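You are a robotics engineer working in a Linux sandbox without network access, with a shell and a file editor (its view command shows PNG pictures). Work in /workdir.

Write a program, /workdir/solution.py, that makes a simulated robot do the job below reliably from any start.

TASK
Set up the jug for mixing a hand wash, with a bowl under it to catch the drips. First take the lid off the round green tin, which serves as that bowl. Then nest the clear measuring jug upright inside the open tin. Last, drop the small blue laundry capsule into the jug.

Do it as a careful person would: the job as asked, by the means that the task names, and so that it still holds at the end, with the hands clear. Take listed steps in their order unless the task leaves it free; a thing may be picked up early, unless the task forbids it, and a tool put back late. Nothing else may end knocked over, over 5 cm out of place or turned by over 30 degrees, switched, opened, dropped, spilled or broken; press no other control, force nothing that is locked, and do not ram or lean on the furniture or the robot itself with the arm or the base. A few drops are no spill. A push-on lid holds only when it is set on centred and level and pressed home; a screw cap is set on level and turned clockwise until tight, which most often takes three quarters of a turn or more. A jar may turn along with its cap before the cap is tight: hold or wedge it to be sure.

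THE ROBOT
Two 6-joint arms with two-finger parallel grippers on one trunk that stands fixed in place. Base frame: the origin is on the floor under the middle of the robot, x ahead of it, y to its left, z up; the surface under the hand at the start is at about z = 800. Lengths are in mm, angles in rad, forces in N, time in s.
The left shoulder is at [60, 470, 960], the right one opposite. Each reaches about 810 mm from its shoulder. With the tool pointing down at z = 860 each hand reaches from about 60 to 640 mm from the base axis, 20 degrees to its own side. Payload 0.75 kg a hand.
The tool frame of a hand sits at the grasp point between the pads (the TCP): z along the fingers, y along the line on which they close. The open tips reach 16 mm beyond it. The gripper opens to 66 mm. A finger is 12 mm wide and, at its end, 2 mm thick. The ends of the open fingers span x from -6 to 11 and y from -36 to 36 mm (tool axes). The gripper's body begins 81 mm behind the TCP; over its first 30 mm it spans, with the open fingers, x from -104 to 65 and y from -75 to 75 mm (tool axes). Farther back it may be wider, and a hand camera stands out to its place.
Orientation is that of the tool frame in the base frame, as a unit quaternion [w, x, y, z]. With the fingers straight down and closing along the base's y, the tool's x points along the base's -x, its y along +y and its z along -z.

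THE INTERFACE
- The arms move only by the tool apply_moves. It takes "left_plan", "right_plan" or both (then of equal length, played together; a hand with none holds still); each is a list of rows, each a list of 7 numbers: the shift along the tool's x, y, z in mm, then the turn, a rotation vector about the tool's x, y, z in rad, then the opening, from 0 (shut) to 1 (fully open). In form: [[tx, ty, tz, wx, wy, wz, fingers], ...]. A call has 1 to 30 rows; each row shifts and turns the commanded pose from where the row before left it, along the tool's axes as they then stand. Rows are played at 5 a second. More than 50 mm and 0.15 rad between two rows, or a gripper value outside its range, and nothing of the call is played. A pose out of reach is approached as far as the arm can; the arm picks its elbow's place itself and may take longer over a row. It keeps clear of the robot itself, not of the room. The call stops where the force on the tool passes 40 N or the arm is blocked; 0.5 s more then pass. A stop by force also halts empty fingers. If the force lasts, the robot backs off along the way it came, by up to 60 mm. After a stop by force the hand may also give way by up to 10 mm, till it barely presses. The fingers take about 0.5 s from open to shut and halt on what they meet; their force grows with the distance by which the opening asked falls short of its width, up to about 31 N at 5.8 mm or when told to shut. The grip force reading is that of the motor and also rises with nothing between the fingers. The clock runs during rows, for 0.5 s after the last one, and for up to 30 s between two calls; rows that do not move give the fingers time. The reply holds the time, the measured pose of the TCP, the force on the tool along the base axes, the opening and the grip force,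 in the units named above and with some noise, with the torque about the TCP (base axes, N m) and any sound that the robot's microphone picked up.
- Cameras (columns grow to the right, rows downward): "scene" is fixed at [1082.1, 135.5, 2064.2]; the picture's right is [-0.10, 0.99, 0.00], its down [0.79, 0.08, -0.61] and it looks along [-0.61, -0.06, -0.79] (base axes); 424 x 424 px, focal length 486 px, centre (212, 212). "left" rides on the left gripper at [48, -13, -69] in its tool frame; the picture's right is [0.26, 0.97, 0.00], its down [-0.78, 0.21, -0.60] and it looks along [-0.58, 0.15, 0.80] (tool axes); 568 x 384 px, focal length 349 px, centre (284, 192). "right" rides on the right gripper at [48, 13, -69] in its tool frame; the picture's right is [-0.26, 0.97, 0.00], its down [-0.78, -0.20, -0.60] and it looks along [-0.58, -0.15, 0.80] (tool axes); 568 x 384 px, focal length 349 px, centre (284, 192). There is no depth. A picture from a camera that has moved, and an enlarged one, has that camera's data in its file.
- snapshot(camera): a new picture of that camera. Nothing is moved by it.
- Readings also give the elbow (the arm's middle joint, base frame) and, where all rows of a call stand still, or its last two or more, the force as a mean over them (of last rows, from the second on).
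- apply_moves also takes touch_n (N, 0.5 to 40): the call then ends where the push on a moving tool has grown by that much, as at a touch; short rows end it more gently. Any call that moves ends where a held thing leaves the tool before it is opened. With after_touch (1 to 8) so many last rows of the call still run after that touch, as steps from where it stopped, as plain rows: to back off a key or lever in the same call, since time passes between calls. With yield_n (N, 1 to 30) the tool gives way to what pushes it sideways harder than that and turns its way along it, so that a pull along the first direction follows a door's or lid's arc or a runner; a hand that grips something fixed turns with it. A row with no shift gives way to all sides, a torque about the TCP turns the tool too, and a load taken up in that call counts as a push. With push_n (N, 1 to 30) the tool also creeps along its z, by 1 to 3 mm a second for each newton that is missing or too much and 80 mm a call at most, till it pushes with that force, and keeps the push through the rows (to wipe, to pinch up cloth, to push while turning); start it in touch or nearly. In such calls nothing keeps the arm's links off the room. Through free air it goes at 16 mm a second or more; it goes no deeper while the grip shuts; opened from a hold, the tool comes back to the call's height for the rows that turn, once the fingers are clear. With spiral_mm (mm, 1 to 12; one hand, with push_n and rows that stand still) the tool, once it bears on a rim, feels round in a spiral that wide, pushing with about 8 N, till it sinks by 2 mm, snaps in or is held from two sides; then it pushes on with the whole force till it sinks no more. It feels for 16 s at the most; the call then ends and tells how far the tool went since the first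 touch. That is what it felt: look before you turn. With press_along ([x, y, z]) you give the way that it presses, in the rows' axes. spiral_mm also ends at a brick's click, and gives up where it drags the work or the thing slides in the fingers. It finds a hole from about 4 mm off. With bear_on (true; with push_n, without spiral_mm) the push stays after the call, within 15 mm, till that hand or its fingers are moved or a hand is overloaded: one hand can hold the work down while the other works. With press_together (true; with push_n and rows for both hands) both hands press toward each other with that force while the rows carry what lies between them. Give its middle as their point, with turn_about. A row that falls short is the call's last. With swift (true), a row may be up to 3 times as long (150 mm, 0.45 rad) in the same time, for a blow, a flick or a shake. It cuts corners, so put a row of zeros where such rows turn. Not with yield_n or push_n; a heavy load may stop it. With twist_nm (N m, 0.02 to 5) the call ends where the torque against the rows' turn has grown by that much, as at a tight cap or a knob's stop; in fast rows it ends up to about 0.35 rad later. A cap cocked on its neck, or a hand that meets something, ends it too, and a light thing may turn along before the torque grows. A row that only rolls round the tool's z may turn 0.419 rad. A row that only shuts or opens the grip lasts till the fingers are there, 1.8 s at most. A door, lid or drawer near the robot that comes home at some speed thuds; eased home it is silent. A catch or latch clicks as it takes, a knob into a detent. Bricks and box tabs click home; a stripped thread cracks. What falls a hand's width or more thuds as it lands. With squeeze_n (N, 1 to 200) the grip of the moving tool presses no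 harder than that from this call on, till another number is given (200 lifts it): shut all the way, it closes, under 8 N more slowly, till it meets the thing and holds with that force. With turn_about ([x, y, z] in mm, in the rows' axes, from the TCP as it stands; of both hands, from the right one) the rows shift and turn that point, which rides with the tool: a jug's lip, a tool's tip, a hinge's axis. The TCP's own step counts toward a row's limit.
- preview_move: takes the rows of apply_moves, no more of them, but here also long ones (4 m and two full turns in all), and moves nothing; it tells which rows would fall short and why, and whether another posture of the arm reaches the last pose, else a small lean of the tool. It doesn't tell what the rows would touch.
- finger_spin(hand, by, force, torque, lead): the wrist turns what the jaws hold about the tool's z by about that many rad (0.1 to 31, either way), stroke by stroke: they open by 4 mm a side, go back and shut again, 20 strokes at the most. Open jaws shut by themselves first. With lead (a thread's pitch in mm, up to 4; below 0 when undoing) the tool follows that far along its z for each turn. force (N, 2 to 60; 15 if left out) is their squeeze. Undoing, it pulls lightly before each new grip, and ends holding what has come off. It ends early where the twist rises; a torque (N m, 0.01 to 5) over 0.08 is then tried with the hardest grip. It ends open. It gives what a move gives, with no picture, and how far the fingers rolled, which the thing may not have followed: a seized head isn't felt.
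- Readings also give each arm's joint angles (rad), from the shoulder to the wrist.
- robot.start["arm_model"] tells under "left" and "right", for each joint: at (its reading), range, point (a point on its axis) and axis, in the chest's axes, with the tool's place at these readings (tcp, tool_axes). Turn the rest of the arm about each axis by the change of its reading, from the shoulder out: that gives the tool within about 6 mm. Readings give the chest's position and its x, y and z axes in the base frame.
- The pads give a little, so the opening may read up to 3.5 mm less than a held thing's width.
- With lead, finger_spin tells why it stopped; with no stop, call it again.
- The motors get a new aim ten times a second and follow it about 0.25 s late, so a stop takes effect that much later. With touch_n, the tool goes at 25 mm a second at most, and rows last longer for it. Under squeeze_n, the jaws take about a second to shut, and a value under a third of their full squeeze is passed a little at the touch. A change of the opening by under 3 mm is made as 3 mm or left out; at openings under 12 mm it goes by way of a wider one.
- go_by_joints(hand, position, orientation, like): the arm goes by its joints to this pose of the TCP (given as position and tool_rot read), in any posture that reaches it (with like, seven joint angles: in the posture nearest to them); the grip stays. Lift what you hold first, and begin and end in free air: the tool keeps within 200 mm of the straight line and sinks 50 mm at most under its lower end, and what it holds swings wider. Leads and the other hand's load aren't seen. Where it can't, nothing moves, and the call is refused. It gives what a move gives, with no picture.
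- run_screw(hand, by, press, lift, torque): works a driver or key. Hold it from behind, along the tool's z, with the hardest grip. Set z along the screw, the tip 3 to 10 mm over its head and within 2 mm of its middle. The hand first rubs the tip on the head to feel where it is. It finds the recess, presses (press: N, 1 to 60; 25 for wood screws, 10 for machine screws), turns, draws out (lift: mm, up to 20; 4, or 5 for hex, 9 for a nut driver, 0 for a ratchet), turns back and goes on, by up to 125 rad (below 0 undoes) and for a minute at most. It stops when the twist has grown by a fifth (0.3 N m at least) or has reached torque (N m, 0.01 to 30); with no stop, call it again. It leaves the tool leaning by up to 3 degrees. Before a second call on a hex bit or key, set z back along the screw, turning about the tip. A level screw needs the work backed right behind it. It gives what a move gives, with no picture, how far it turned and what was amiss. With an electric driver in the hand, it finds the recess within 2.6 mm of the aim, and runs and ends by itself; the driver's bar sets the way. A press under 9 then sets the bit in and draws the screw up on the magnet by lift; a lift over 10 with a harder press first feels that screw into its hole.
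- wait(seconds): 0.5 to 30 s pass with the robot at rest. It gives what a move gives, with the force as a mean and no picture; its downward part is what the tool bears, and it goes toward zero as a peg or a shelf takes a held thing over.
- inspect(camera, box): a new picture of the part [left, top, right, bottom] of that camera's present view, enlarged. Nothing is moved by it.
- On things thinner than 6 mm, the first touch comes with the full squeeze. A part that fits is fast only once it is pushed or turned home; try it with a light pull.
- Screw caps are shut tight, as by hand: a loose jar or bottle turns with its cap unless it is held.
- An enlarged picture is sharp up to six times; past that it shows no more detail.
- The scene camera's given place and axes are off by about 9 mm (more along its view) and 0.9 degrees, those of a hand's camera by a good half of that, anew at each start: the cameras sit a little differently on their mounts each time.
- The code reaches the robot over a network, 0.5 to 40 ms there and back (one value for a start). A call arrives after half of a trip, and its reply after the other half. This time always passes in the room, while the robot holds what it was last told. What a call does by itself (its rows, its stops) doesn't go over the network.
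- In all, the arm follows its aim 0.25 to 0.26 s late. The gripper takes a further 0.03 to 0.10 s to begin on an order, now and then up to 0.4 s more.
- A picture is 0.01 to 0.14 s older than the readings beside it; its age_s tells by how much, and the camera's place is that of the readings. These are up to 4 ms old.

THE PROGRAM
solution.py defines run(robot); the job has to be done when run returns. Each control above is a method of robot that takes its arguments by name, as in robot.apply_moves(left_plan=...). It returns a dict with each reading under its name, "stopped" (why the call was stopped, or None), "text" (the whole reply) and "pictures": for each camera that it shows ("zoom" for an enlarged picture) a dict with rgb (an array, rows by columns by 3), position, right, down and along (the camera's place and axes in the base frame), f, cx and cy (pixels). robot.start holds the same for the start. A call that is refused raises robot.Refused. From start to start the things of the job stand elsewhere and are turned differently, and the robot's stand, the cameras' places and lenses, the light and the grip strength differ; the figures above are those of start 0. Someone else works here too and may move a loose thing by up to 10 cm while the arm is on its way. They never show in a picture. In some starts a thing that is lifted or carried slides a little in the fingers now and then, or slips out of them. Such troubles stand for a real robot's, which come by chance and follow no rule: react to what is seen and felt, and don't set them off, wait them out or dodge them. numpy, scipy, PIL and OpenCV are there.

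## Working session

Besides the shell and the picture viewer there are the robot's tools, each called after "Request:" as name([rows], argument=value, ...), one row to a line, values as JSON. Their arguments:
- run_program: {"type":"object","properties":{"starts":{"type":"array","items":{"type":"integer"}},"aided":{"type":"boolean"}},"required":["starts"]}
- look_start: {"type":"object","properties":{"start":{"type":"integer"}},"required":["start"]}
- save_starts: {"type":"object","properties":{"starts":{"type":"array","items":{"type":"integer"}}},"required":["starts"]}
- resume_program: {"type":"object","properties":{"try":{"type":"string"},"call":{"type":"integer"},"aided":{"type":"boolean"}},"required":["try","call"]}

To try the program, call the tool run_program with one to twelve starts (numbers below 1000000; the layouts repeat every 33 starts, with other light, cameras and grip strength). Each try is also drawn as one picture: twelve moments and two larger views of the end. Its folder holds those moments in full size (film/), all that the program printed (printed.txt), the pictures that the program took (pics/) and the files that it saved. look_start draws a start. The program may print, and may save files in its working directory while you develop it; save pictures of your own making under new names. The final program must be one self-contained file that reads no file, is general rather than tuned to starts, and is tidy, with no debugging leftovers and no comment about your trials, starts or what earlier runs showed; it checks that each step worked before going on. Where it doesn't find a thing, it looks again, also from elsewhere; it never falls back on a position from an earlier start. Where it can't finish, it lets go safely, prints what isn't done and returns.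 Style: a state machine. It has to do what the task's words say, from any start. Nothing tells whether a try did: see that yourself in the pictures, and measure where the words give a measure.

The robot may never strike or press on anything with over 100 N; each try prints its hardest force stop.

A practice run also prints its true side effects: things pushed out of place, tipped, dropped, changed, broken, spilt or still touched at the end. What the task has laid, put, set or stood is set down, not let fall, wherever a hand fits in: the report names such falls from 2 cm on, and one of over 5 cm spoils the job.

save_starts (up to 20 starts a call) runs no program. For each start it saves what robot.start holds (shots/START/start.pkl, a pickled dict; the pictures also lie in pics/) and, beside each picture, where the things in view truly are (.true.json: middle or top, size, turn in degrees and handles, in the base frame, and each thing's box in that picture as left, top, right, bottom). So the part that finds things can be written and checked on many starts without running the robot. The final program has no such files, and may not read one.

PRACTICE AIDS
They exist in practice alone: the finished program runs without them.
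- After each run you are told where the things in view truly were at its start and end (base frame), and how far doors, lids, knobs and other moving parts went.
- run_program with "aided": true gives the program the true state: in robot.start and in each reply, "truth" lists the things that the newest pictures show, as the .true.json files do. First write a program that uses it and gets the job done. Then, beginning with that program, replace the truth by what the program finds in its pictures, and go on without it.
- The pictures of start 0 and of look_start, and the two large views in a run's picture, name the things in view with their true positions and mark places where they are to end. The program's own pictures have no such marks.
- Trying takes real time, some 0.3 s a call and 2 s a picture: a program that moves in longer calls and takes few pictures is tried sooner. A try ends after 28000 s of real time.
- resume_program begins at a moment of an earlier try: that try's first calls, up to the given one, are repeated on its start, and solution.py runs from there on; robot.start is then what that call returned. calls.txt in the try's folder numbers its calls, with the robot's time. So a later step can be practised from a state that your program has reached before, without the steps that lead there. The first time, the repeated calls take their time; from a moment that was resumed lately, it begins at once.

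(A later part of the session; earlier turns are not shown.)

Request:
run_program(starts=[300,301,302,303,304,305,306,307,308,309,310,311])

```text
start 300: the program ran to its end; ended at 243 s after 135 calls; force stops 0; side effects: none; picture: runs/026_start300/film.png
truly, at the start (base frame, mm): mending tin middle [370.0, -147.0, 830.0], turned -90.0 degrees; measuring jug middle [337.0, 138.0, 872.0], turned 44.0 degrees; laundry capsule middle [502.0, -40.0, 809.0], turned 159.0 degrees; lid middle [370.0, -147.0, 863.0], turned -90.0 degrees; thread spool middle [470.0, 253.0, 821.0], turned -90.0 degrees
truly, at the end (base frame, mm): mending tin middle [369.0, -148.0, 830.0], turned -90.0 degrees; measuring jug middle [382.0, -158.0, 876.0], turned -45.0 degrees; laundry capsule middle [373.0, -161.0, 826.0], turned 175.0 degrees; lid middle [420.0, -347.0, 817.0], turned -80.0 degrees
truly, parts that move: dial turns from 0 (shut) to 355 (open) degrees: 0 at the start, 0 to 0 on the way, 0 at the end

start 301: the program ran to its end; ended at 257 s after 143 calls; force stops 0; side effects: none; picture: runs/026_start301/film.png
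truly, at the start (base frame, mm): mending tin middle [320.0, -86.0, 830.0], turned -90.0 degrees; measuring jug middle [301.0, 183.0, 872.0], turned 85.0 degrees; laundry capsule middle [432.0, 130.0, 809.0], turned -162.0 degrees; lid middle [320.0, -86.0, 863.0], turned -90.0 degrees; thread spool middle [420.0, 314.0, 821.0], turned -90.0 degrees
truly, at the end (base frame, mm): mending tin middle [320.0, -87.0, 830.0], turned -90.0 degrees; measuring jug middle [319.0, -70.0, 876.0], turned 96.0 degrees; laundry capsule middle [313.0, -87.0, 817.0], turned -172.0 degrees; dial middle [520.0, -690.0, 848.0], turned to 0.0 degrees (shut 0.0, open 355.0); chevron reflector middle [504.0, -380.0, 800.0], its own corners [[477.0, -342.0, 800.0], [477.0, -418.0, 800.0], [540.0, -380.0, 800.0], [540.0, -380.0, 800.0]], 100% lying open; lint roller middle [260.0, -750.0, 826.0], turned -78.0 degrees; pencil middle [420.0, -730.0, 804.0], turned -81.0 degrees; ruler middle [360.0, -750.0, 801.0], turned -94.0 degrees
truly, parts that move: dial turns from 0 (shut) to 355 (open) degrees: 0 at the start, 0 to 0 on the way, 0 at the end
DROP_CAPSULE: the capsule is no longer where it was

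start 302: the program ran to its end; ended at 230 s after 132 calls; force stops 0; side effects: none; picture: runs/026_start302/film.png
truly, at the start (base frame, mm): mending tin middle [370.0, 41.0, 830.0], turned -90.0 degrees; measuring jug middle [313.0, 424.0, 872.0], turned -177.0 degrees; laundry capsule middle [440.0, 161.0, 809.0], turned 46.0 degrees; thread spool middle [470.0, 441.0, 821.0], turned -90.0 degrees; lint roller middle [310.0, -700.0, 826.0], turned -78.0 degrees; ruler middle [410.0, -700.0, 801.0], turned -94.0 degrees; reflector strip middle [570.0, 560.0, 800.0], its own corners [[563.0, 631.0, 800.0], [553.0, 491.0, 800.0], [577.0, 489.0, 800.0], [587.0, 629.0, 800.0]], 100% lying open; pencil middle [470.0, -680.0, 804.0], turned -81.0 degrees; dial middle [570.0, -640.0, 848.0], turned to 0.0 degrees (shut 0.0, open 355.0)
truly, at the end (base frame, mm): mending tin middle [370.0, 40.0, 830.0], turned -90.0 degrees; measuring jug middle [352.0, 32.0, 876.0], turned -155.0 degrees; laundry capsule middle [368.0, 37.0, 817.0], turned 169.0 degrees; thread spool middle [470.0, 441.0, 821.0], turned -90.0 degrees; lint roller middle [310.0, -700.0, 826.0], turned -78.0 degrees; ruler middle [410.0, -700.0, 801.0], turned -94.0 degrees; pencil middle [470.0, -680.0, 804.0], turned -81.0 degrees; dial middle [570.0, -640.0, 848.0], turned to 0.0 degrees (shut 0.0, open 355.0)
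truly, parts that move: dial turns from 0 (shut) to 355 (open) degrees: 0 at the start, 0 to 0 on the way, 0 at the end

start 303: the program ran to its end; ended at 214 s after 129 calls; force stops 0; side effects: none; picture: runs/026_start303/film.png
truly, at the start (base frame, mm): mending tin middle [320.0, -167.0, 830.0], turned -90.0 degrees; measuring jug middle [264.0, 116.0, 872.0], turned 122.0 degrees; laundry capsule middle [437.0, 10.0, 809.0], turned -23.0 degrees; lid middle [320.0, -167.0, 863.0], turned -90.0 degrees; thread spool middle [420.0, 233.0, 821.0], turned -90.0 degrees; chevron reflector middle [504.0, -380.0, 800.0], its own corners [[477.0, -342.0, 800.0], [477.0, -418.0, 800.0], [540.0, -380.0, 800.0], [540.0, -380.0, 800.0]], 100% lying open
truly, at the end (base frame, mm): mending tin middle [320.0, -167.0, 830.0], turned -90.0 degrees; measuring jug middle [312.0, -148.0, 876.0], turned 117.0 degrees; laundry capsule middle [321.0, -177.0, 817.0], turned -60.0 degrees; lid middle [352.0, -362.0, 817.0], turned -85.0 degrees; dial middle [520.0, -690.0, 848.0], turned to 0.0 degrees (shut 0.0, open 355.0); chevron reflector middle [504.0, -380.0, 800.0], its own corners [[477.0, -342.0, 800.0], [477.0, -418.0, 800.0], [540.0, -380.0, 800.0], [540.0, -380.0, 800.0]], 100% lying open; lint roller middle [260.0, -750.0, 826.0], turned -78.0 degrees; pencil middle [420.0, -730.0, 804.0], turned -81.0 degrees; ruler middle [360.0, -750.0, 801.0], turned -94.0 degrees
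truly, parts that move: dial turns from 0 (shut) to 355 (open) degrees: 0 at the start, 0 to 0 on the way, 0 at the end

start 304: the program ran to its end; ended at 232 s after 131 calls; force stops 0; side effects: none; picture: runs/026_start304/film.png
truly, at the start (base frame, mm): mending tin middle [320.0, -9.0, 830.0], turned -90.0 degrees; measuring jug middle [391.0, 250.0, 872.0], turned -167.0 degrees; laundry capsule middle [437.0, -31.0, 809.0], turned 49.0 degrees; lid middle [320.0, -9.0, 863.0], turned -90.0 degrees; thread spool middle [420.0, 391.0, 821.0], turned -90.0 degrees; chevron reflector middle [504.0, -380.0, 800.0], its own corners [[477.0, -342.0, 800.0], [477.0, -418.0, 800.0], [540.0, -380.0, 800.0], [540.0, -380.0, 800.0]], 100% lying open; dial middle [520.0, -690.0, 848.0], turned to 0.0 degrees (shut 0.0, open 355.0)
truly, at the end (base frame, mm): mending tin middle [320.0, -9.0, 830.0], turned -91.0 degrees; measuring jug middle [305.0, -13.0, 876.0], turned -160.0 degrees; laundry capsule middle [311.0, -8.0, 826.0], turned -106.0 degrees; thread spool middle [420.0, 391.0, 821.0], turned -90.0 degrees; reflector strip middle [520.0, 510.0, 800.0], its own corners [[513.0, 581.0, 800.0], [503.0, 441.0, 800.0], [527.0, 439.0, 800.0], [537.0, 579.0, 800.0]], 100% lying open; dial middle [520.0, -690.0, 848.0], turned to 0.0 degrees (shut 0.0, open 355.0); chevron reflector middle [504.0, -380.0, 800.0], its own corners [[477.0, -342.0, 800.0], [477.0, -418.0, 800.0], [540.0, -380.0, 800.0], [540.0, -380.0, 800.0]], 100% lying open; lint roller middle [260.0, -750.0, 826.0], turned -78.0 degrees; pencil middle [420.0, -730.0, 804.0], turned -81.0 degrees; ruler middle [360.0, -750.0, 801.0], turned -94.0 degrees; lid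 middle [315.0, -210.0, 817.0], turned -89.0 degrees
truly, parts that move: dial turns from 0 (shut) to 355 (open) degrees: 0 at the start, 0 to 0 on the way, 0 at the end

start 305: the program ran to its end; ended at 228 s after 137 calls; force stops 0; side effects: none; picture: runs/026_start305/film.png
truly, at the start (base frame, mm): mending tin middle [370.0, -299.0, 830.0], turned -90.0 degrees; measuring jug middle [352.0, -126.0, 872.0], turned -1.0 degrees; laundry capsule middle [499.0, -115.0, 809.0], turned -87.0 degrees; lid middle [370.0, -299.0, 863.0], turned -90.0 degrees; chevron reflector middle [554.0, -430.0, 800.0], its own corners [[527.0, -392.0, 800.0], [527.0, -468.0, 800.0], [590.0, -430.0, 800.0], [590.0, -430.0, 800.0]], 100% lying open; reflector strip middle [570.0, 460.0, 800.0], its own corners [[563.0, 531.0, 800.0], [553.0, 391.0, 800.0], [578.0, 389.0, 800.0], [588.0, 529.0, 800.0]], 100% lying open
truly, at the end (base frame, mm): mending tin middle [370.0, -300.0, 830.0], turned -90.0 degrees; measuring jug middle [388.0, -299.0, 876.0], turned 1.0 degrees; laundry capsule middle [384.0, -291.0, 817.0], turned 110.0 degrees; lid middle [410.0, -495.0, 817.0], turned -90.0 degrees; pressing cloth middle [463.0, 699.0, 801.0], its own corners [[296.0, 816.0, 801.0], [300.0, 592.0, 801.0], [620.0, 591.0, 801.0], [616.0, 815.0, 801.0]], 100% lying open
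truly, parts that move: dial turns from 0 (shut) to 355 (open) degrees: 0 at the start, 0 to 0 on the way, 0 at the end
NEST_JUG: the jug is no longer where it was

start 306: the program ran to its end; ended at 556 s after 309 calls; force stops 0; side effects: none; picture: runs/026_start306/film.png
truly, at the start (base frame, mm): mending tin middle [370.0, 13.0, 830.0], turned -90.0 degrees; measuring jug middle [441.0, 264.0, 872.0], turned 120.0 degrees; laundry capsule middle [492.0, -10.0, 809.0], turned 72.0 degrees; lid middle [370.0, 13.0, 863.0], turned -90.0 degrees; thread spool middle [470.0, 413.0, 821.0], turned -90.0 degrees; chevron reflector middle [554.0, -380.0, 800.0], its own corners [[527.0, -342.0, 800.0], [527.0, -418.0, 800.0], [590.0, -380.0, 800.0], [590.0, -380.0, 800.0]], 100% lying open
truly, at the end (base frame, mm): mending tin middle [370.0, 12.0, 830.0], turned -90.0 degrees; measuring jug middle [366.0, 33.0, 876.0], turned 117.0 degrees; laundry capsule middle [351.0, 32.0, 829.0], turned -18.0 degrees; lint roller middle [310.0, -750.0, 826.0], turned -78.0 degrees
truly, parts that move: dial turns from 0 (shut) to 355 (open) degrees: 0 at the start, 0 to 0 on the way, 0 at the end
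RELAY: the right arm stopped: stopped in row 4 (right hand): the held thing left the tool; the commanded pose is now the measured one
RECOVER: the capsule is not in the fingers
NEST_JUG: the tin is not under the jug
NEST_JUG: the tin is not under the jug
NEST_JUG: the tin is not under the jug
DROP_CAPSULE: the capsule is out of reach

start 307: the program ran to its end; ended at 214 s after 125 calls; force stops 0; side effects: none; picture: runs/026_start307/film.png
truly, at the start (base frame, mm): mending tin middle [320.0, -187.0, 830.0], turned -90.0 degrees; measuring jug middle [359.0, 63.0, 872.0], turned -154.0 degrees; laundry capsule middle [465.0, -173.0, 809.0], turned 138.0 degrees; lid middle [320.0, -187.0, 863.0], turned -90.0 degrees; thread spool middle [420.0, 213.0, 821.0], turned -90.0 degrees; chevron reflector middle [504.0, -380.0, 800.0], its own corners [[477.0, -342.0, 800.0], [477.0, -418.0, 800.0], [540.0, -380.0, 800.0], [540.0, -380.0, 800.0]], 100% lying open
truly, at the end (base frame, mm): mending tin middle [320.0, -187.0, 830.0], turned -90.0 degrees; measuring jug middle [303.0, -186.0, 876.0], turned -171.0 degrees; laundry capsule middle [327.0, -169.0, 817.0], turned -179.0 degrees; lid middle [377.0, -377.0, 817.0], turned -87.0 degrees; dial middle [520.0, -690.0, 848.0], turned to 0.0 degrees (shut 0.0, open 355.0); chevron reflector middle [504.0, -380.0, 800.0], its own corners [[477.0, -342.0, 800.0], [477.0, -418.0, 800.0], [540.0, -380.0, 800.0], [540.0, -380.0, 800.0]], 100% lying open; lint roller middle [260.0, -750.0, 826.0], turned -78.0 degrees; pencil middle [420.0, -730.0, 804.0], turned -81.0 degrees; ruler middle [360.0, -750.0, 801.0], turned -94.0 degrees
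truly, parts that move: dial turns from 0 (shut) to 355 (open) degrees: 0 at the start, 0 to 0 on the way, 0 at the end

start 308: the program ran to its end; ended at 228 s after 132 calls; force stops 0; side effects: none; picture: runs/026_start308/film.png
truly, at the start (base frame, mm): mending tin middle [370.0, 35.0, 830.0], turned -90.0 degrees; measuring jug middle [303.0, 412.0, 872.0], turned 73.0 degrees; laundry capsule middle [379.0, 162.0, 809.0], turned 166.0 degrees; thread spool middle [470.0, 435.0, 821.0], turned -90.0 degrees; reflector strip middle [570.0, 560.0, 800.0], its own corners [[563.0, 631.0, 800.0], [553.0, 491.0, 800.0], [577.0, 489.0, 800.0], [587.0, 629.0, 800.0]], 100% lying open; lint roller middle [310.0, -700.0, 826.0], turned -78.0 degrees; ruler middle [410.0, -700.0, 801.0], turned -94.0 degrees; pencil middle [470.0, -680.0, 804.0], turned -81.0 degrees; dial middle [570.0, -640.0, 848.0], turned to 0.0 degrees (shut 0.0, open 355.0)
truly, at the end (base frame, mm): mending tin middle [369.0, 34.0, 830.0], turned -90.0 degrees; measuring jug middle [384.0, 26.0, 876.0], turned -15.0 degrees; laundry capsule middle [344.0, 31.0, 826.0], turned -127.0 degrees; thread spool middle [470.0, 435.0, 821.0], turned -90.0 degrees; lint roller middle [310.0, -700.0, 826.0], turned -78.0 degrees; ruler middle [410.0, -700.0, 801.0], turned -94.0 degrees; pencil middle [470.0, -680.0, 804.0], turned -81.0 degrees; dial middle [570.0, -640.0, 848.0], turned to 0.0 degrees (shut 0.0, open 355.0)
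truly, parts that move: dial turns from 0 (shut) to 355 (open) degrees: 0 at the start, 0 to 0 on the way, 0 at the end

start 309: the program ran to its end; ended at 237 s after 135 calls; force stops 0; side effects: none; picture: runs/026_start309/film.png
truly, at the start (base frame, mm): mending tin middle [370.0, -83.0, 830.0], turned -90.0 degrees; measuring jug middle [356.0, 220.0, 872.0], turned -79.0 degrees; laundry capsule middle [514.0, 161.0, 809.0], turned 19.0 degrees; lid middle [370.0, -83.0, 863.0], turned -90.0 degrees; thread spool middle [470.0, 317.0, 821.0], turned -90.0 degrees
truly, at the end (base frame, mm): mending tin middle [370.0, -84.0, 830.0], turned -90.0 degrees; measuring jug middle [377.0, -100.0, 876.0], turned -67.0 degrees; laundry capsule middle [361.0, -103.0, 817.0], turned 31.0 degrees; lid middle [437.0, -268.0, 817.0], turned -95.0 degrees; lint roller middle [310.0, -750.0, 826.0], turned -78.0 degrees; ruler middle [410.0, -750.0, 801.0], turned -94.0 degrees

start 310: the program ran to its end; ended at 260 s after 155 calls; force stops 0; side effects: none; picture: runs/026_start310/film.png
truly, at the start (base frame, mm): mending tin middle [370.0, -276.0, 830.0], turned -90.0 degrees; measuring jug middle [326.0, 0.0, 872.0], turned 8.0 degrees; laundry capsule middle [525.0, -136.0, 809.0], turned -3.0 degrees; lid middle [370.0, -276.0, 863.0], turned -90.0 degrees; chevron reflector middle [554.0, -330.0, 800.0], its own corners [[527.0, -292.0, 800.0], [527.0, -368.0, 800.0], [590.0, -330.0, 800.0], [590.0, -330.0, 800.0]], 100% lying open
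truly, at the end (base frame, mm): mending tin middle [370.0, -277.0, 830.0], turned -90.0 degrees; measuring jug middle [390.0, -282.0, 876.0], turned -27.0 degrees; laundry capsule middle [388.0, -260.0, 817.0], turned 79.0 degrees; lid middle [459.0, -451.0, 817.0], turned -85.0 degrees; lint roller middle [310.0, -700.0, 826.0], turned -78.0 degrees; ruler middle [410.0, -700.0, 801.0], turned -94.0 degrees; pencil middle [470.0, -680.0, 804.0], turned -81.0 degrees; dial middle [570.0, -640.0, 848.0], turned to 0.0 degrees (shut 0.0, open 355.0)
truly, parts that move: dial turns from 0 (shut) to 355 (open) degrees: 0 at the start, 0 to 0 on the way, 0 at the end
NEST_JUG: the right arm stopped: stopped in row 1 (right hand): the held thing left the tool; the commanded pose is now the measured one

start 311: the program ran to its end; ended at 245 s after 147 calls; force stops 0; side effects: none; picture: runs/026_start311/film.png
truly, at the start (base frame, mm): mending tin middle [370.0, -204.0, 830.0], turned -90.0 degrees; measuring jug middle [311.0, 135.0, 872.0], turned -162.0 degrees; laundry capsule middle [525.0, -140.0, 809.0], turned 6.0 degrees; lid middle [370.0, -204.0, 863.0], turned -90.0 degrees; thread spool middle [470.0, 196.0, 821.0], turned -90.0 degrees
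truly, at the end (base frame, mm): mending tin middle [371.0, -204.0, 830.0], turned -90.0 degrees; measuring jug middle [353.0, -196.0, 876.0], turned 169.0 degrees; laundry capsule middle [368.0, -206.0, 829.0], turned -12.0 degrees; lid middle [346.0, -396.0, 817.0], turned -83.0 degrees; lint roller middle [310.0, -700.0, 826.0], turned -78.0 degrees; ruler middle [410.0, -700.0, 801.0], turned -94.0 degrees; pencil middle [470.0, -680.0, 804.0], turned -81.0 degrees; dial middle [570.0, -640.0, 848.0], turned to 0.0 degrees (shut 0.0, open 355.0)
truly, parts that move: dial turns from 0 (shut) to 355 (open) degrees: 0 at the start, 0 to 0 on the way, 0 at the end
DROP_CAPSULE: the capsule is no longer where it was
```

View /workdir/runs/026_start306/film.png

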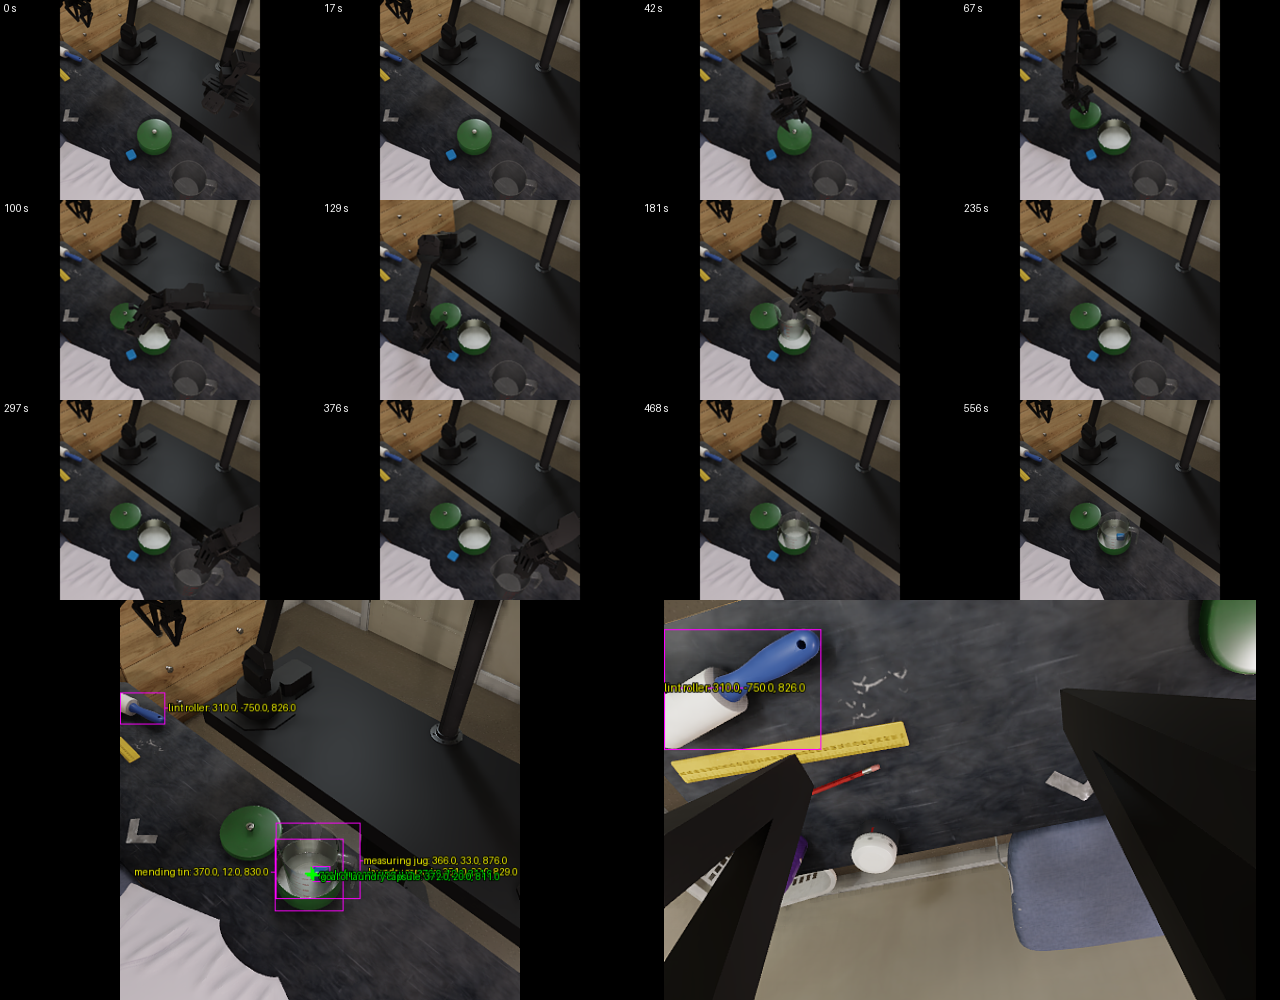

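```bash
cd /workdir && ls runs/026_start306 runs/026_start306/pics | head -130 | tr '\n' ' '; head -5 runs/026_start306/calls.txt | cut -c1-300
```

```text
runs/026_start306: calls.txt film film.png pics printed.txt solution.py  runs/026_start306/pics: 000_left.json 000_left.png 000_right.json 000_right.png 000_scene.json 000_scene.png 006_left.json 006_left.png 012_right.json 012_right.png 016_scene.json 016_scene.png 019_left.json 019_left.png 021_left.json 021_left.png 024_left.json 024_left.png 028_right.json 028_right.png 032_right.json 032_right.png 034_right.json 034_right.png 037_right.json 037_right.png 039_right.json 039_right.png 043_right.json 043_right.png 045_right.json 045_right.png 047_right.json 047_right.png 050_right.json 050_right.png 067_right.json 067_right.png 069_right.json 069_right.png 073_left.json 073_left.png 076_left.json 076_left.png 082_right.json 082_right.png 084_right.json 084_right.png 086_right.json 086_right.png 088_right.json 088_right.png 092_right.json 092_right.png 101_right.json 101_right.png 103_right.json 103_right.png 107_left.json 107_left.png 109_left.json 109_left.png 113_left.json 113_left.png 115_left.json 115_left.png 117_left.json 117_left.png 119_left.json 119_left.png 123_left.json 123_left.png 125_left.json 125_left.png 127_left.json 127_left.png 130_left.json 130_left.png 132_left.json 132_left.png 134_left.json 134_left.png 137_left.json 137_left.png 139_left.json 139_left.png 143_left.json 143_left.png 156_right.json 156_right.png 158_right.json 158_right.png 162_left.json 162_left.png 164_left.json 164_left.png 168_left.json 168_left.png 170_left.json 170_left.png 172_left.json 172_left.png 174_left.json 174_left.png 177_left.json 177_left.png 179_left.json 179_left.png 182_left.json 182_left.png 184_left.json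 184_left.png 186_left.json 186_left.png 188_left.json 188_left.png 190_left.json 190_left.png 193_left.json 193_left.png 195_left.json 1 0.8 s apply_moves
2 2.6 s go_by_joints
3 3.5 s apply_moves
4 6.1 s apply_moves
5 6.1 s snapshot
```

```bash
cd /workdir && ls runs/026_start306/pics/*.png | xargs -n1 basename | tail -70 | sed 's/.png//' | tr '\n' ' '; python3 - <<'E'
import cv2,numpy as np
n=['130','132','134','137','139','188','190','193','195']
im=[cv2.imread(f'/workdir/runs/026_start306/pics/{k}_left.png') for k in n]
for i,k in zip(im,n): cv2.putText(i,k,(4,20),0,.7,(0,255,255),2)
cv2.imwrite('/workdir/v/a.png',np.vstack([np.hstack(im[i:i+3]) for i in (0,3,6)]))
E
```

```text
137_left 139_left 143_left 156_right 158_right 162_left 164_left 168_left 170_left 172_left 174_left 177_left 179_left 182_left 184_left 186_left 188_left 190_left 193_left 195_left 197_left 201_left 212_right 214_right 218_left 220_left 223_left 225_left 227_left 229_left 233_left 235_left 237_left 239_left 241_left 243_left 247_left 260_right 262_right 265_left 267_left 271_left 273_left 275_left 277_left 279_left 281_left 283_left 286_left 288_left 290_left 293_left 295_left 297_left 299_left 300_left 312_right 314_right 316_right 318_right 320_right 323_right 326_right 328_right 330_right 332_right 335_right 340_right 347_right 349_right 
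```

View /workdir/v/a.png

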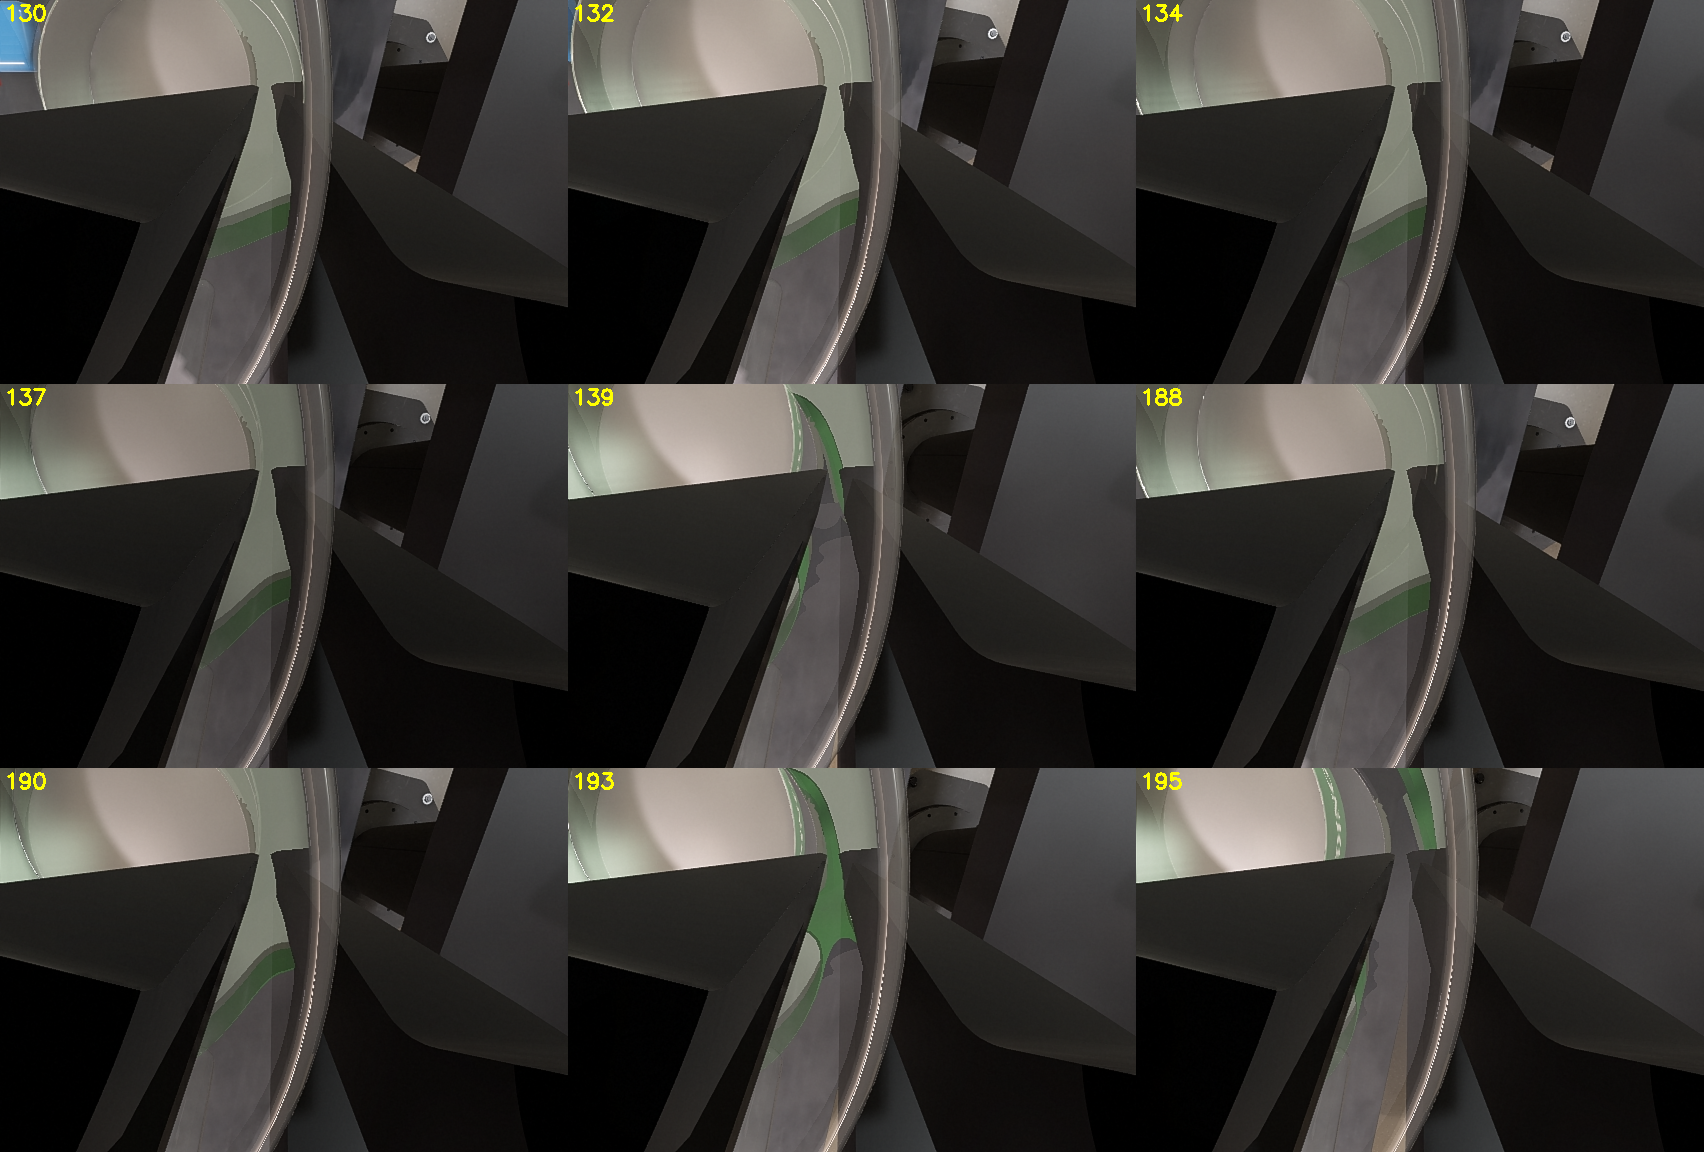

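```bash
cd /workdir && cat src/*.py dev/t_debug.py > solution.py && cat src/40_hand.py src/45_paths.py src/50_plans.py
```

```text
# ---------------------------------------------------------------- hands

# Corners of a finger in tool axes; y counts from its pad.
FINGER_CORNERS = np.array(
    [(x, y, z) for xs, ys, z in (((-2.3, 7.8), (0, 1), 16), ((-21, 20), (24,), -36),
                                 ((-26, 25), (6, 28), -52), ((-24, 27), (7, 28), -63))
     for x in xs for y in ys], float)


def eased(steps):
    """Fractions up to 1, at most 1/steps apart, and closer at both ends."""
    n = int(steps) + (3 if steps > 1.5 else 1)
    speed = np.minimum(np.minimum(np.arange(1, n + 1), np.arange(n, 0, -1)), 3)
    return (np.cumsum(speed) / speed.sum())[:, None]


class Hand(Arm):
    """An arm with its camera. It learns by how much its wrist's joints are off their readings."""

    def __init__(self, link, side):
        super().__init__(link, side)
        self.given_mount = self.reading.inverse() @ given_pose(link.robot.start["pictures"][side])
        self.mount = self.given_mount
        self.offsets = np.zeros(3)
        self.offset_covariance = np.diag([0.04, 0.03, 0.055]) ** 2
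        self.mishaps = []           # poses in which a step failed; plans avoid them

    def wrist_joints(self, q):
        """The axes of the wrist's three joints, as columns."""
        forearm = self.forearm_axes(q)
        return np.stack([forearm[..., 2], forearm[..., 1], (forearm @ about(1, q[..., 4]))[..., 2]], -1)

    def pose(self, q):
        """The tool's true pose at these angles."""
        return self.reading_at(q).turned(turn(self.wrist_joints(q) @ self.offsets))

    def solve(self, pose):
        """The angles at which the tool truly has this pose."""
        return self.angles_for(pose.turned(turn(-self.wrist_joints(self.angles_for(pose)) @ self.offsets)))

    @property
    def tool(self):
        return self.pose(self.angles)

    def line(self, start, end, step=20.0):
        """The angles along a straight move that eases in and out."""
        shift, twist = end.position - start.position, turn_vector(end.axes @ start.axes.T)
        s = eased(max(norm(shift) / step, norm(twist) / min(0.1, step / 150)))
        return self.solve(start.shifted(s * shift).turned(turn(s * twist)))

    def arc(self, start, end, step=35.0):
        """The angles along a move in which all joints turn evenly."""
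        poses = self.pose(np.linspace(start, end, 9))
        pieces = poses[:-1].inverse() @ poses[1:]
        steps = max(norm(pieces.position).sum() / step, norm(turn_vector(pieces.axes)).sum() / 0.125)
        return start + eased(steps) * (end - start)

    def move(self, pose, step=20.0):
        path = self.line(self.tool, pose, step)
        if not self.reaches(path[-1], 1.0) or abs(np.diff(np.vstack([self.angles, path]), axis=0)).max() > 0.5:
            raise Setback(f"the {self.side} arm is at the end of its reach")
        self.follow(path)

    def calibrate(self):
        """Find where the camera sits from the outline of the fingers. Tells whether it was clear."""
        camera = Pose(self.given_mount.position)
        view = View(self.link.picture(self.side), self.given_mount)
        fingers = fit(view, fingers_shape(self.gap, camera.position), camera,
                      [4.0] * 3 + [0.006] * 3, spreads=(30, 30, 20, 12, 8, 4, 2, 2))
        if fingers.support > 0.75:
            self.mount = camera @ fingers.pose.inverse() @ self.given_mount
        return fingers.support > 0.75

    def look(self):
        view = View(self.link.picture(self.side), self.tool @ self.mount)
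        for sign in (1, -1):
            view.hide(self.tool.apply((FINGER_CORNERS + (0, self.gap / 2, 0)) * (1, sign, 1)), 4)
        return view

    def level_by(self, view, sighting):
        """Learn from the apparent tilt of a thing, unless it truly leans; correct view and sighting."""
        tool, joints = self.tool, self.wrist_joints(self.angles)
        tilt = turn_vector(swing(sighting.pose.axes[:, 2], UP))[:2]
        covariance = self.offset_covariance + np.eye(3) * 0.003 ** 2
        noise = 3 * sighting.covariance[3:5, 3:5] + np.eye(2) * 0.008 ** 2
        spread = joints[:2] @ covariance @ joints[:2].T + noise
        if tilt @ np.linalg.solve(spread, tilt) < 4.0 ** 2:
            gain = covariance @ joints[:2].T @ np.linalg.inv(spread)
            self.offsets = self.offsets + gain @ tilt
            self.offset_covariance = covariance - gain @ joints[:2] @ covariance
            correction = self.tool @ tool.inverse()
            view.pose, sighting.pose = correction @ view.pose, correction @ sighting.pose


# ---------------------------------------------------------------- clear paths

# Spheres (x, y, z, radius) that cover the hand, in tool axes; a finger's y counts from its pad.
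BODY_SPHERES = np.array(
    [(x, y, -91, 16) for x in (-5, 13) for y in (-62, -37, -12, 12, 37, 62)]
    + [(52, 13, -85, 15), (52, -13, -85, 15), (-88, 0, -121, 28), (-60, 0, -132, 24),
       (0, 0, -125, 36), (0, 0, -165, 34), (0, 0, -200, 36)], float)
FINGER_SPHERES = np.array(
    [(2.5, 1, 10, 5), (2.5, 4, -4, 8), (-4, 9, -20, 10), (9, 9, -20, 10), (-10, 14, -38, 13),
     (13, 14, -38, 13), (-14, 16, -57, 15), (17, 16, -57, 15)], float)
PATH_CLEARANCE = 30.0

# Upright cylinders (x, y, top, radius) that are so wide that they stand for level layers.
TABLE_TOP = (0.0, 0.0, TABLE + 5, 3000.0)
ROBOT_STAND = (-9840.0, 0.0, TABLE + 40, 10000.0)
SMALL_THINGS = (0.0, 0.0, TABLE + 45, 3000.0)       # a layer in which anything may lie
ALL_THINGS = (0.0, 0.0, TABLE + 150, 3000.0)


def hand_spheres(gap):
    finger = FINGER_SPHERES + (0, gap / 2, 0, 0)
    return np.vstack([BODY_SPHERES, finger, finger * (1, -1, 1, 1)])


def cylinder_gap(centres, radii, cylinders):
    """Least distance from spheres to upright cylinders (x, y, top, radius)."""
    x, y, z = np.moveaxis(centres, -1, 0).astype(np.float32, order="C")
    least = np.full(x.shape, np.inf, np.float32)
    for cx, cy, top, radius in np.asarray(cylinders, np.float32):
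        beside, above = np.sqrt((x - cx) ** 2 + (y - cy) ** 2) - radius, z - top
        outside = np.sqrt(np.maximum(beside, 0) ** 2 + np.maximum(above, 0) ** 2)
        least = np.minimum(least, outside + np.minimum(np.maximum(beside, above), 0))
    return (least - radii).min(-1)


def clearance(hand, q, riding, cylinders):
    """For rows of angles, the room between cylinders and an arm with spheres riding on its tool."""
    elbow, wrist = hand.elbow(q)[:, None], hand.wrist(q)[:, None]
    s = np.linspace(0, 1, 8, endpoint=False)[:, None]
    centres = [hand.pose(q)[:, None].apply(riding[:, :3]),
               elbow + s * (wrist - elbow), elbow + s[:5] * (hand.shoulder - elbow)]
    return cylinder_gap(np.hstack(centres), np.r_[riding[:, 3], np.full(8, 32.0), np.full(5, 45.0)], cylinders)


def ascent(hand, pose, height, step):
    """Angles from a pose straight up to a height, drawing in only where the reach demands it."""
    start, rise = hand.solve(pose), height - pose.position[2]
    if rise < 1:
        return start[None]
    shifts = eased(rise / step) * rise * UP
    lines = hand.wrist(start) + shifts - hand.shoulder
    most = np.sqrt(np.maximum(max(hand.reach, hand.stretch(start)) ** 2 - lines[:, 2] ** 2, 150.0 ** 2))
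    shifts -= unit(flat(lines)) * np.maximum(norm(flat(lines)) - most, 0)[:, None]
    path = hand.solve(Pose(pose.position + shifts, np.tile(pose.axes, (len(shifts), 1, 1))))
    return hand.within_limits(np.vstack([start, path]))


def route(hand, start, end, cylinders, riding, step=35.0):
    """Angles that lead from pose to pose over the things in the way, and the least room on it."""
    options = []
    for height in min(start.position[2], end.position[2]) + np.arange(0, 281, 35):
        up, down = ascent(hand, start, height, 0.7 * step), ascent(hand, end, height, 0.7 * step)[::-1]
        across = hand.arc(up[-1], down[0], step)
        path = np.vstack([up, across, down[1:]])
        room = clearance(hand, path, riding, cylinders)
        between = room[len(up) - 1:len(up) + len(across)].min()
        if between >= PATH_CLEARANCE:
            return path[1:], room.min()
        options.append((between + room.min(), path[1:], room.min()))
    return max(options, key=lambda option: option[0])[1:]


# ---------------------------------------------------------------- planning

PAD_X = 2.5                 # the pads' middle lies this far along the tool's x
CARRY_HEIGHT = 95.0         # of a carried thing's foot above the table
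HAND_CLEARANCE = 12.0
DROP_GAP = 50.0
HOVER = 34.0                # from this height over a thing, the fingertips are steered by the camera


@dataclass(frozen=True)
class Grip:
    """The ways to hold a kind of thing."""
    grasps: Pose            # of the tool, in the thing's axes
    costs: np.ndarray
    depth: float            # how far the fingertips reach down past the thing's top
    open_gap: float
    held_gaps: tuple        # the opening reads between these while it is held
    squeeze: float
    tolerance: tuple        # of the aim: along the pads, across them and in height


def pinch(contact, axes, depth):
    """Tool poses that have a point between the pads, at this depth along the tool's z."""
    return Pose(contact - axes @ (PAD_X, 0, depth), axes)


def knob_grip():
    yaw, lean = grid(ring(24), np.linspace(-0.6, 0.45, 8))
    return Grip(pinch(KNOB_HEIGHT * UP, tool_axes(yaw, lean), 6.0), 4 * (lean + 0.1) ** 2,
                22.0, 56.0, (14.0, 24.0), 200.0, (3.0, 4.0, 3.0))


def rim_grip():
    """A pinch of the jug's wall, away from its handle and its spout.

    The more the flat fingers lean, the less deep they fit along the curved wall.
    """
    away = np.linspace(0.6, 2.35, 11)
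    azimuth, side, lean = grid(np.r_[away, -away], (1.0, -1.0), np.linspace(-0.68, 0.16, 15))
    taper, yaw = (JUG_RIM - JUG_FOOT) / JUG_HEIGHT, azimuth - side * np.pi / 2
    depth = np.interp(lean, (-0.68, -0.56, -0.4), (27.0, 35.0, 44.0))[:, None]
    ahead = np.interp(lean, (-0.68, -0.4, 0.16), (14.0, 10.0, -5.0))[:, None]
    tips = heading(azimuth) * (JUG_RIM - depth * taper) + (JUG_HEIGHT - depth) * UP - ahead * heading(yaw)
    costs = (np.where(lean > -0.2, 10, 3) * (lean + 0.2) ** 2 + 25 * np.minimum(lean + 0.45, 0) ** 2
             + 0.6 * (abs(azimuth) - 1.6) ** 2)
    return Grip(pinch(tips, tool_axes(yaw, lean, -side * taper), TIP_LENGTH), costs,
                44.0, 44.0, (0.8, 14.0), 200.0, (6.0, 3.0, 4.0))


def capsule_grip(kind):
    yaw, lean = grid(ring(32) - np.pi / 32, np.linspace(-0.9, 0.3, 9))
    costs = 2.5 * (lean + 0.1) ** 2 + 0.25 * wrap(4 * yaw) ** 2 + 0.2 * np.sin(yaw) ** 2
    grasps = pinch((0.4 * kind.height + 3) * UP, tool_axes(yaw, lean), 9.5)
    return Grip(grasps, costs, 24.0, 60.0, (10.0, 52.0), 8.0, (4.0, 5.0, 3.0))


GRIPS = {**dict.fromkeys((LID, SEATED_LID, TIPPED_LID), knob_grip()),
         **dict.fromkeys((JUG, TIPPED_JUG), rim_grip()),
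         **{kind: capsule_grip(kind) for kind in CAPSULES}}


@dataclass(frozen=True)
class Plan:
    """Which hand takes a thing how, and the pose in which the thing is to be let go."""
    hand: Hand
    thing: Thing
    grasp: Pose
    goal: Pose
    cost: float

    @property
    def grip(self):
        return GRIPS[self.thing.kind]


def cheapest(plans):
    return min(filter(None, plans), key=lambda plan: plan.cost, default=None)


def effort(hand, tools, rise, gap, cylinders, slack):
    """What it costs a hand to take these poses and rise from them; infinite where it can't."""
    low, high = hand.solve(tools), hand.solve(tools.shifted(rise * UP))
    able = hand.reaches(low, slack) & hand.reaches(high, slack)
    q = low[able]
    room = np.minimum(clearance(hand, q, hand_spheres(gap), cylinders),
                      clearance(hand, q, BODY_SPHERES, [TABLE_TOP, ROBOT_STAND]))
    strain = np.maximum(hand.stretch(high[able]) - hand.reach + 50, 0) / 50
    twist = np.maximum(abs(q[:, 5]) - 2.5, 0) + np.maximum(abs(q[:, 3]) - 0.8, 0)
    costs = np.full(len(able), np.inf)
    costs[able] = np.where(room < HAND_CLEARANCE * (1 - 0.7 * slack), np.inf,
                           strain ** 2 + twist + 3 * np.maximum(1 - room / 45, 0) ** 2)
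    for tool in hand.mishaps:
        alike = (tools.axes * tool.axes).sum((-1, -2)) > 1 + 2 * np.cos(0.6)
        costs += 2 * (alike & (norm(flat(tools.position - tool.position)) < 40))
    return costs


def picking_costs(hand, thing, cylinders, rise, slack):
    grip = GRIPS[thing.kind]
    tools = thing.pose @ grip.grasps
    costs = grip.costs + effort(hand, tools, rise, grip.open_gap, cylinders, slack)
    if thing.kind.tilts:
        hovering = tools.shifted((grip.depth + HOVER) * thing.up)
        flatness = np.maximum(np.pi - tools.tilt - 0.95, 0)
        costs += 12 * flatness + effort(hand, hovering, 0.0, grip.open_gap, cylinders, slack)
    return costs


def ranked(costs, count):
    return np.argsort(costs)[:min(np.isfinite(costs).sum(), count)]


def carried(pose):
    return Pose(on_table(pose.position, CARRY_HEIGHT), about(2, pose.yaw))


def loaded_spheres(kind, grasp):
    """The spheres of a hand that holds a thing."""
    load = np.c_[grasp.inverse().apply(kind.spheres[:, :3]), kind.spheres[:, 3]]
    return np.vstack([hand_spheres(np.mean(GRIPS[kind].held_gaps)), load])


def can_carry(plan, cylinders):
    """Whether the hand can take the thing straight to its goal."""
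    path = plan.hand.line(carried(plan.thing.pose) @ plan.grasp, carried(plan.goal) @ plan.grasp)
    riding = loaded_spheres(plan.thing.kind, plan.grasp)
    return (abs(np.diff(path, axis=0)).max(initial=0) < 0.3 and plan.hand.reaches(path, 0.6).all()
            and clearance(plan.hand, path, riding, cylinders).min() > HAND_CLEARANCE)


def crowding(kind, cylinders, goals):
    """What it costs to stand a thing in these poses, near others."""
    room = cylinder_gap(goals[:, None].apply(kind.spheres[:, :3]), kind.spheres[:, 3], cylinders)
    return np.where(room < 22, np.inf, np.maximum(1 - room / 60, 0))


def plan_move(hand, thing, spot, cylinders, slack, goal_costs=None):
    """The best way for a hand to stand a thing upright on a spot."""
    grip, spot = GRIPS[thing.kind], np.array(spot)
    goal_costs = goal_costs or partial(crowding, thing.kind, cylinders)
    if norm(spot - hand.shoulder) > hand.reach + hand.last:
        return None
    rise = max(TABLE + CARRY_HEIGHT - thing.position[2], grip.depth + HOVER)
    picking = picking_costs(hand, thing, cylinders, rise, slack)
    index, extra = grid(ranked(picking, 600), wrap(ring(20)) if thing.kind.tilts else np.linspace(-1.2, 1.2, 9))
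    if len(index) == 0:
        return None
    swept = bearing(spot - hand.shoulder) - bearing(thing.position - hand.shoulder) + extra
    goals = Pose(np.tile(spot, (len(index), 1)), about(2, thing.pose.yaw + swept))
    grasps = grip.grasps[index]
    costs = (picking[index] + 0.3 * swept ** 2 + goal_costs(goals)
             + effort(hand, goals @ grasps, CARRY_HEIGHT, grip.open_gap, cylinders, slack))
    costs[abs(hand.solve(goals @ grasps) - hand.solve(thing.pose @ grasps)).max(-1) > np.pi] = np.inf
    plans = (Plan(hand, thing, grasps[i], goals[i], costs[i]) for i in ranked(costs, 20))
    return next((plan for plan in plans if thing.kind.tilts or can_carry(plan, cylinders)), None)


def above_mouth(tool):
    """The pose from which the tool goes into the jug's mouth."""
    return (tool @ Pose(-30 * UP)).shifted(30 * UP)


def viewpoint(hand, view, tool, jug, riding):
    """The pose near one in the jug's mouth from which the camera sees most of the jug past its load."""
    view = copy(view)
    offsets = lattice((-10.0, 20.0, 50.0, 80.0), (-70.0, -45.0, 45.0, 70.0), (-65.0, -90.0, -120.0))
    poses = tool @ Pose(offsets, np.tile(np.eye(3), (len(offsets), 1, 1)))
    rims = jug.pose.apply(np.vstack([jug_rim(ring(28)), TIN.spheres[:, :3]]))
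    q = hand.solve(poses)
    costs = 0.002 * norm(offsets) + ~hand.reaches(q) + 2 * (clearance(hand, q, riding, jug.cylinders) < 32)
    for i in range(len(costs)):
        view.pose = poses[i] @ hand.mount
        costs[i] -= view.sees(view.project(rims)).mean()
    return poses[np.argmin(costs)]


def drop_pose(hand, jug, slack):
    """The best pose of the tool in the jug's mouth, and its cost."""
    yaw, lean, depth = grid(ring(24), np.linspace(-0.9, 0.0, 10), (12.0, 0.0, -10.0))
    tools = jug.pose @ pinch((JUG_HEIGHT - depth)[:, None] * UP, tool_axes(yaw, lean), 9.5)
    costs = (2 * (lean + 0.35) ** 2 + 0.06 * (12 - depth) + 0.05 * hand.solve(tools)[:, 5] ** 2
             + effort(hand, tools, 30.0, DROP_GAP, jug.cylinders, slack))
    return tools[np.argmin(costs)], costs.min()


def plan_drop(hand, capsule, jug, cylinders, slack):
    """The best way for a hand to bring the capsule into the jug's mouth."""
    grip = GRIPS[capsule.kind]
    tool, cost = drop_pose(hand, jug, slack)
    costs = cost + picking_costs(hand, capsule, cylinders, grip.depth + HOVER, slack)
    for i in ranked(costs, 10):
        start, end = (capsule.pose @ grip.grasps[i]).shifted(20 * UP), above_mouth(tool)
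        if route(hand, start, end, cylinders, hand_spheres(grip.open_gap))[1] > HAND_CLEARANCE * (1 - 0.7 * slack):
            return Plan(hand, capsule, grip.grasps[i], tool @ grip.grasps[i].inverse(), costs[i])
    return None
```

Request:
run_program(starts=[306], aided=true)

```text
start 306: the program ran to its end; ended at 557 s after 312 calls; force stops 0; side effects: none; picture: runs/027_start306/film.png
truly, at the start (base frame, mm): mending tin middle [370.0, 13.0, 830.0], turned -90.0 degrees; measuring jug middle [441.0, 264.0, 872.0], turned 120.0 degrees; laundry capsule middle [492.0, -10.0, 809.0], turned 72.0 degrees; lid middle [370.0, 13.0, 863.0], turned -90.0 degrees; thread spool middle [470.0, 413.0, 821.0], turned -90.0 degrees; chevron reflector middle [554.0, -380.0, 800.0], its own corners [[527.0, -342.0, 800.0], [527.0, -418.0, 800.0], [590.0, -380.0, 800.0], [590.0, -380.0, 800.0]], 100% lying open
truly, at the end (base frame, mm): mending tin middle [370.0, 12.0, 830.0], turned -90.0 degrees; measuring jug middle [360.0, 25.0, 876.0], turned 127.0 degrees; laundry capsule middle [354.0, 14.0, 826.0], turned -134.0 degrees; lint roller middle [310.0, -750.0, 826.0], turned -78.0 degrees
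truly, parts that move: dial turns from 0 (shut) to 355 (open) degrees: 0 at the start, 0 to 0 on the way, 0 at the end
RELAY: the right arm is at the end of its reach
NEST_JUG: the tin is not under the jug
NEST_JUG: the tin is not under the jug
DROP_CAPSULE: the jug is no longer where it was
DROP_CAPSULE: the jug is no longer where it was
```

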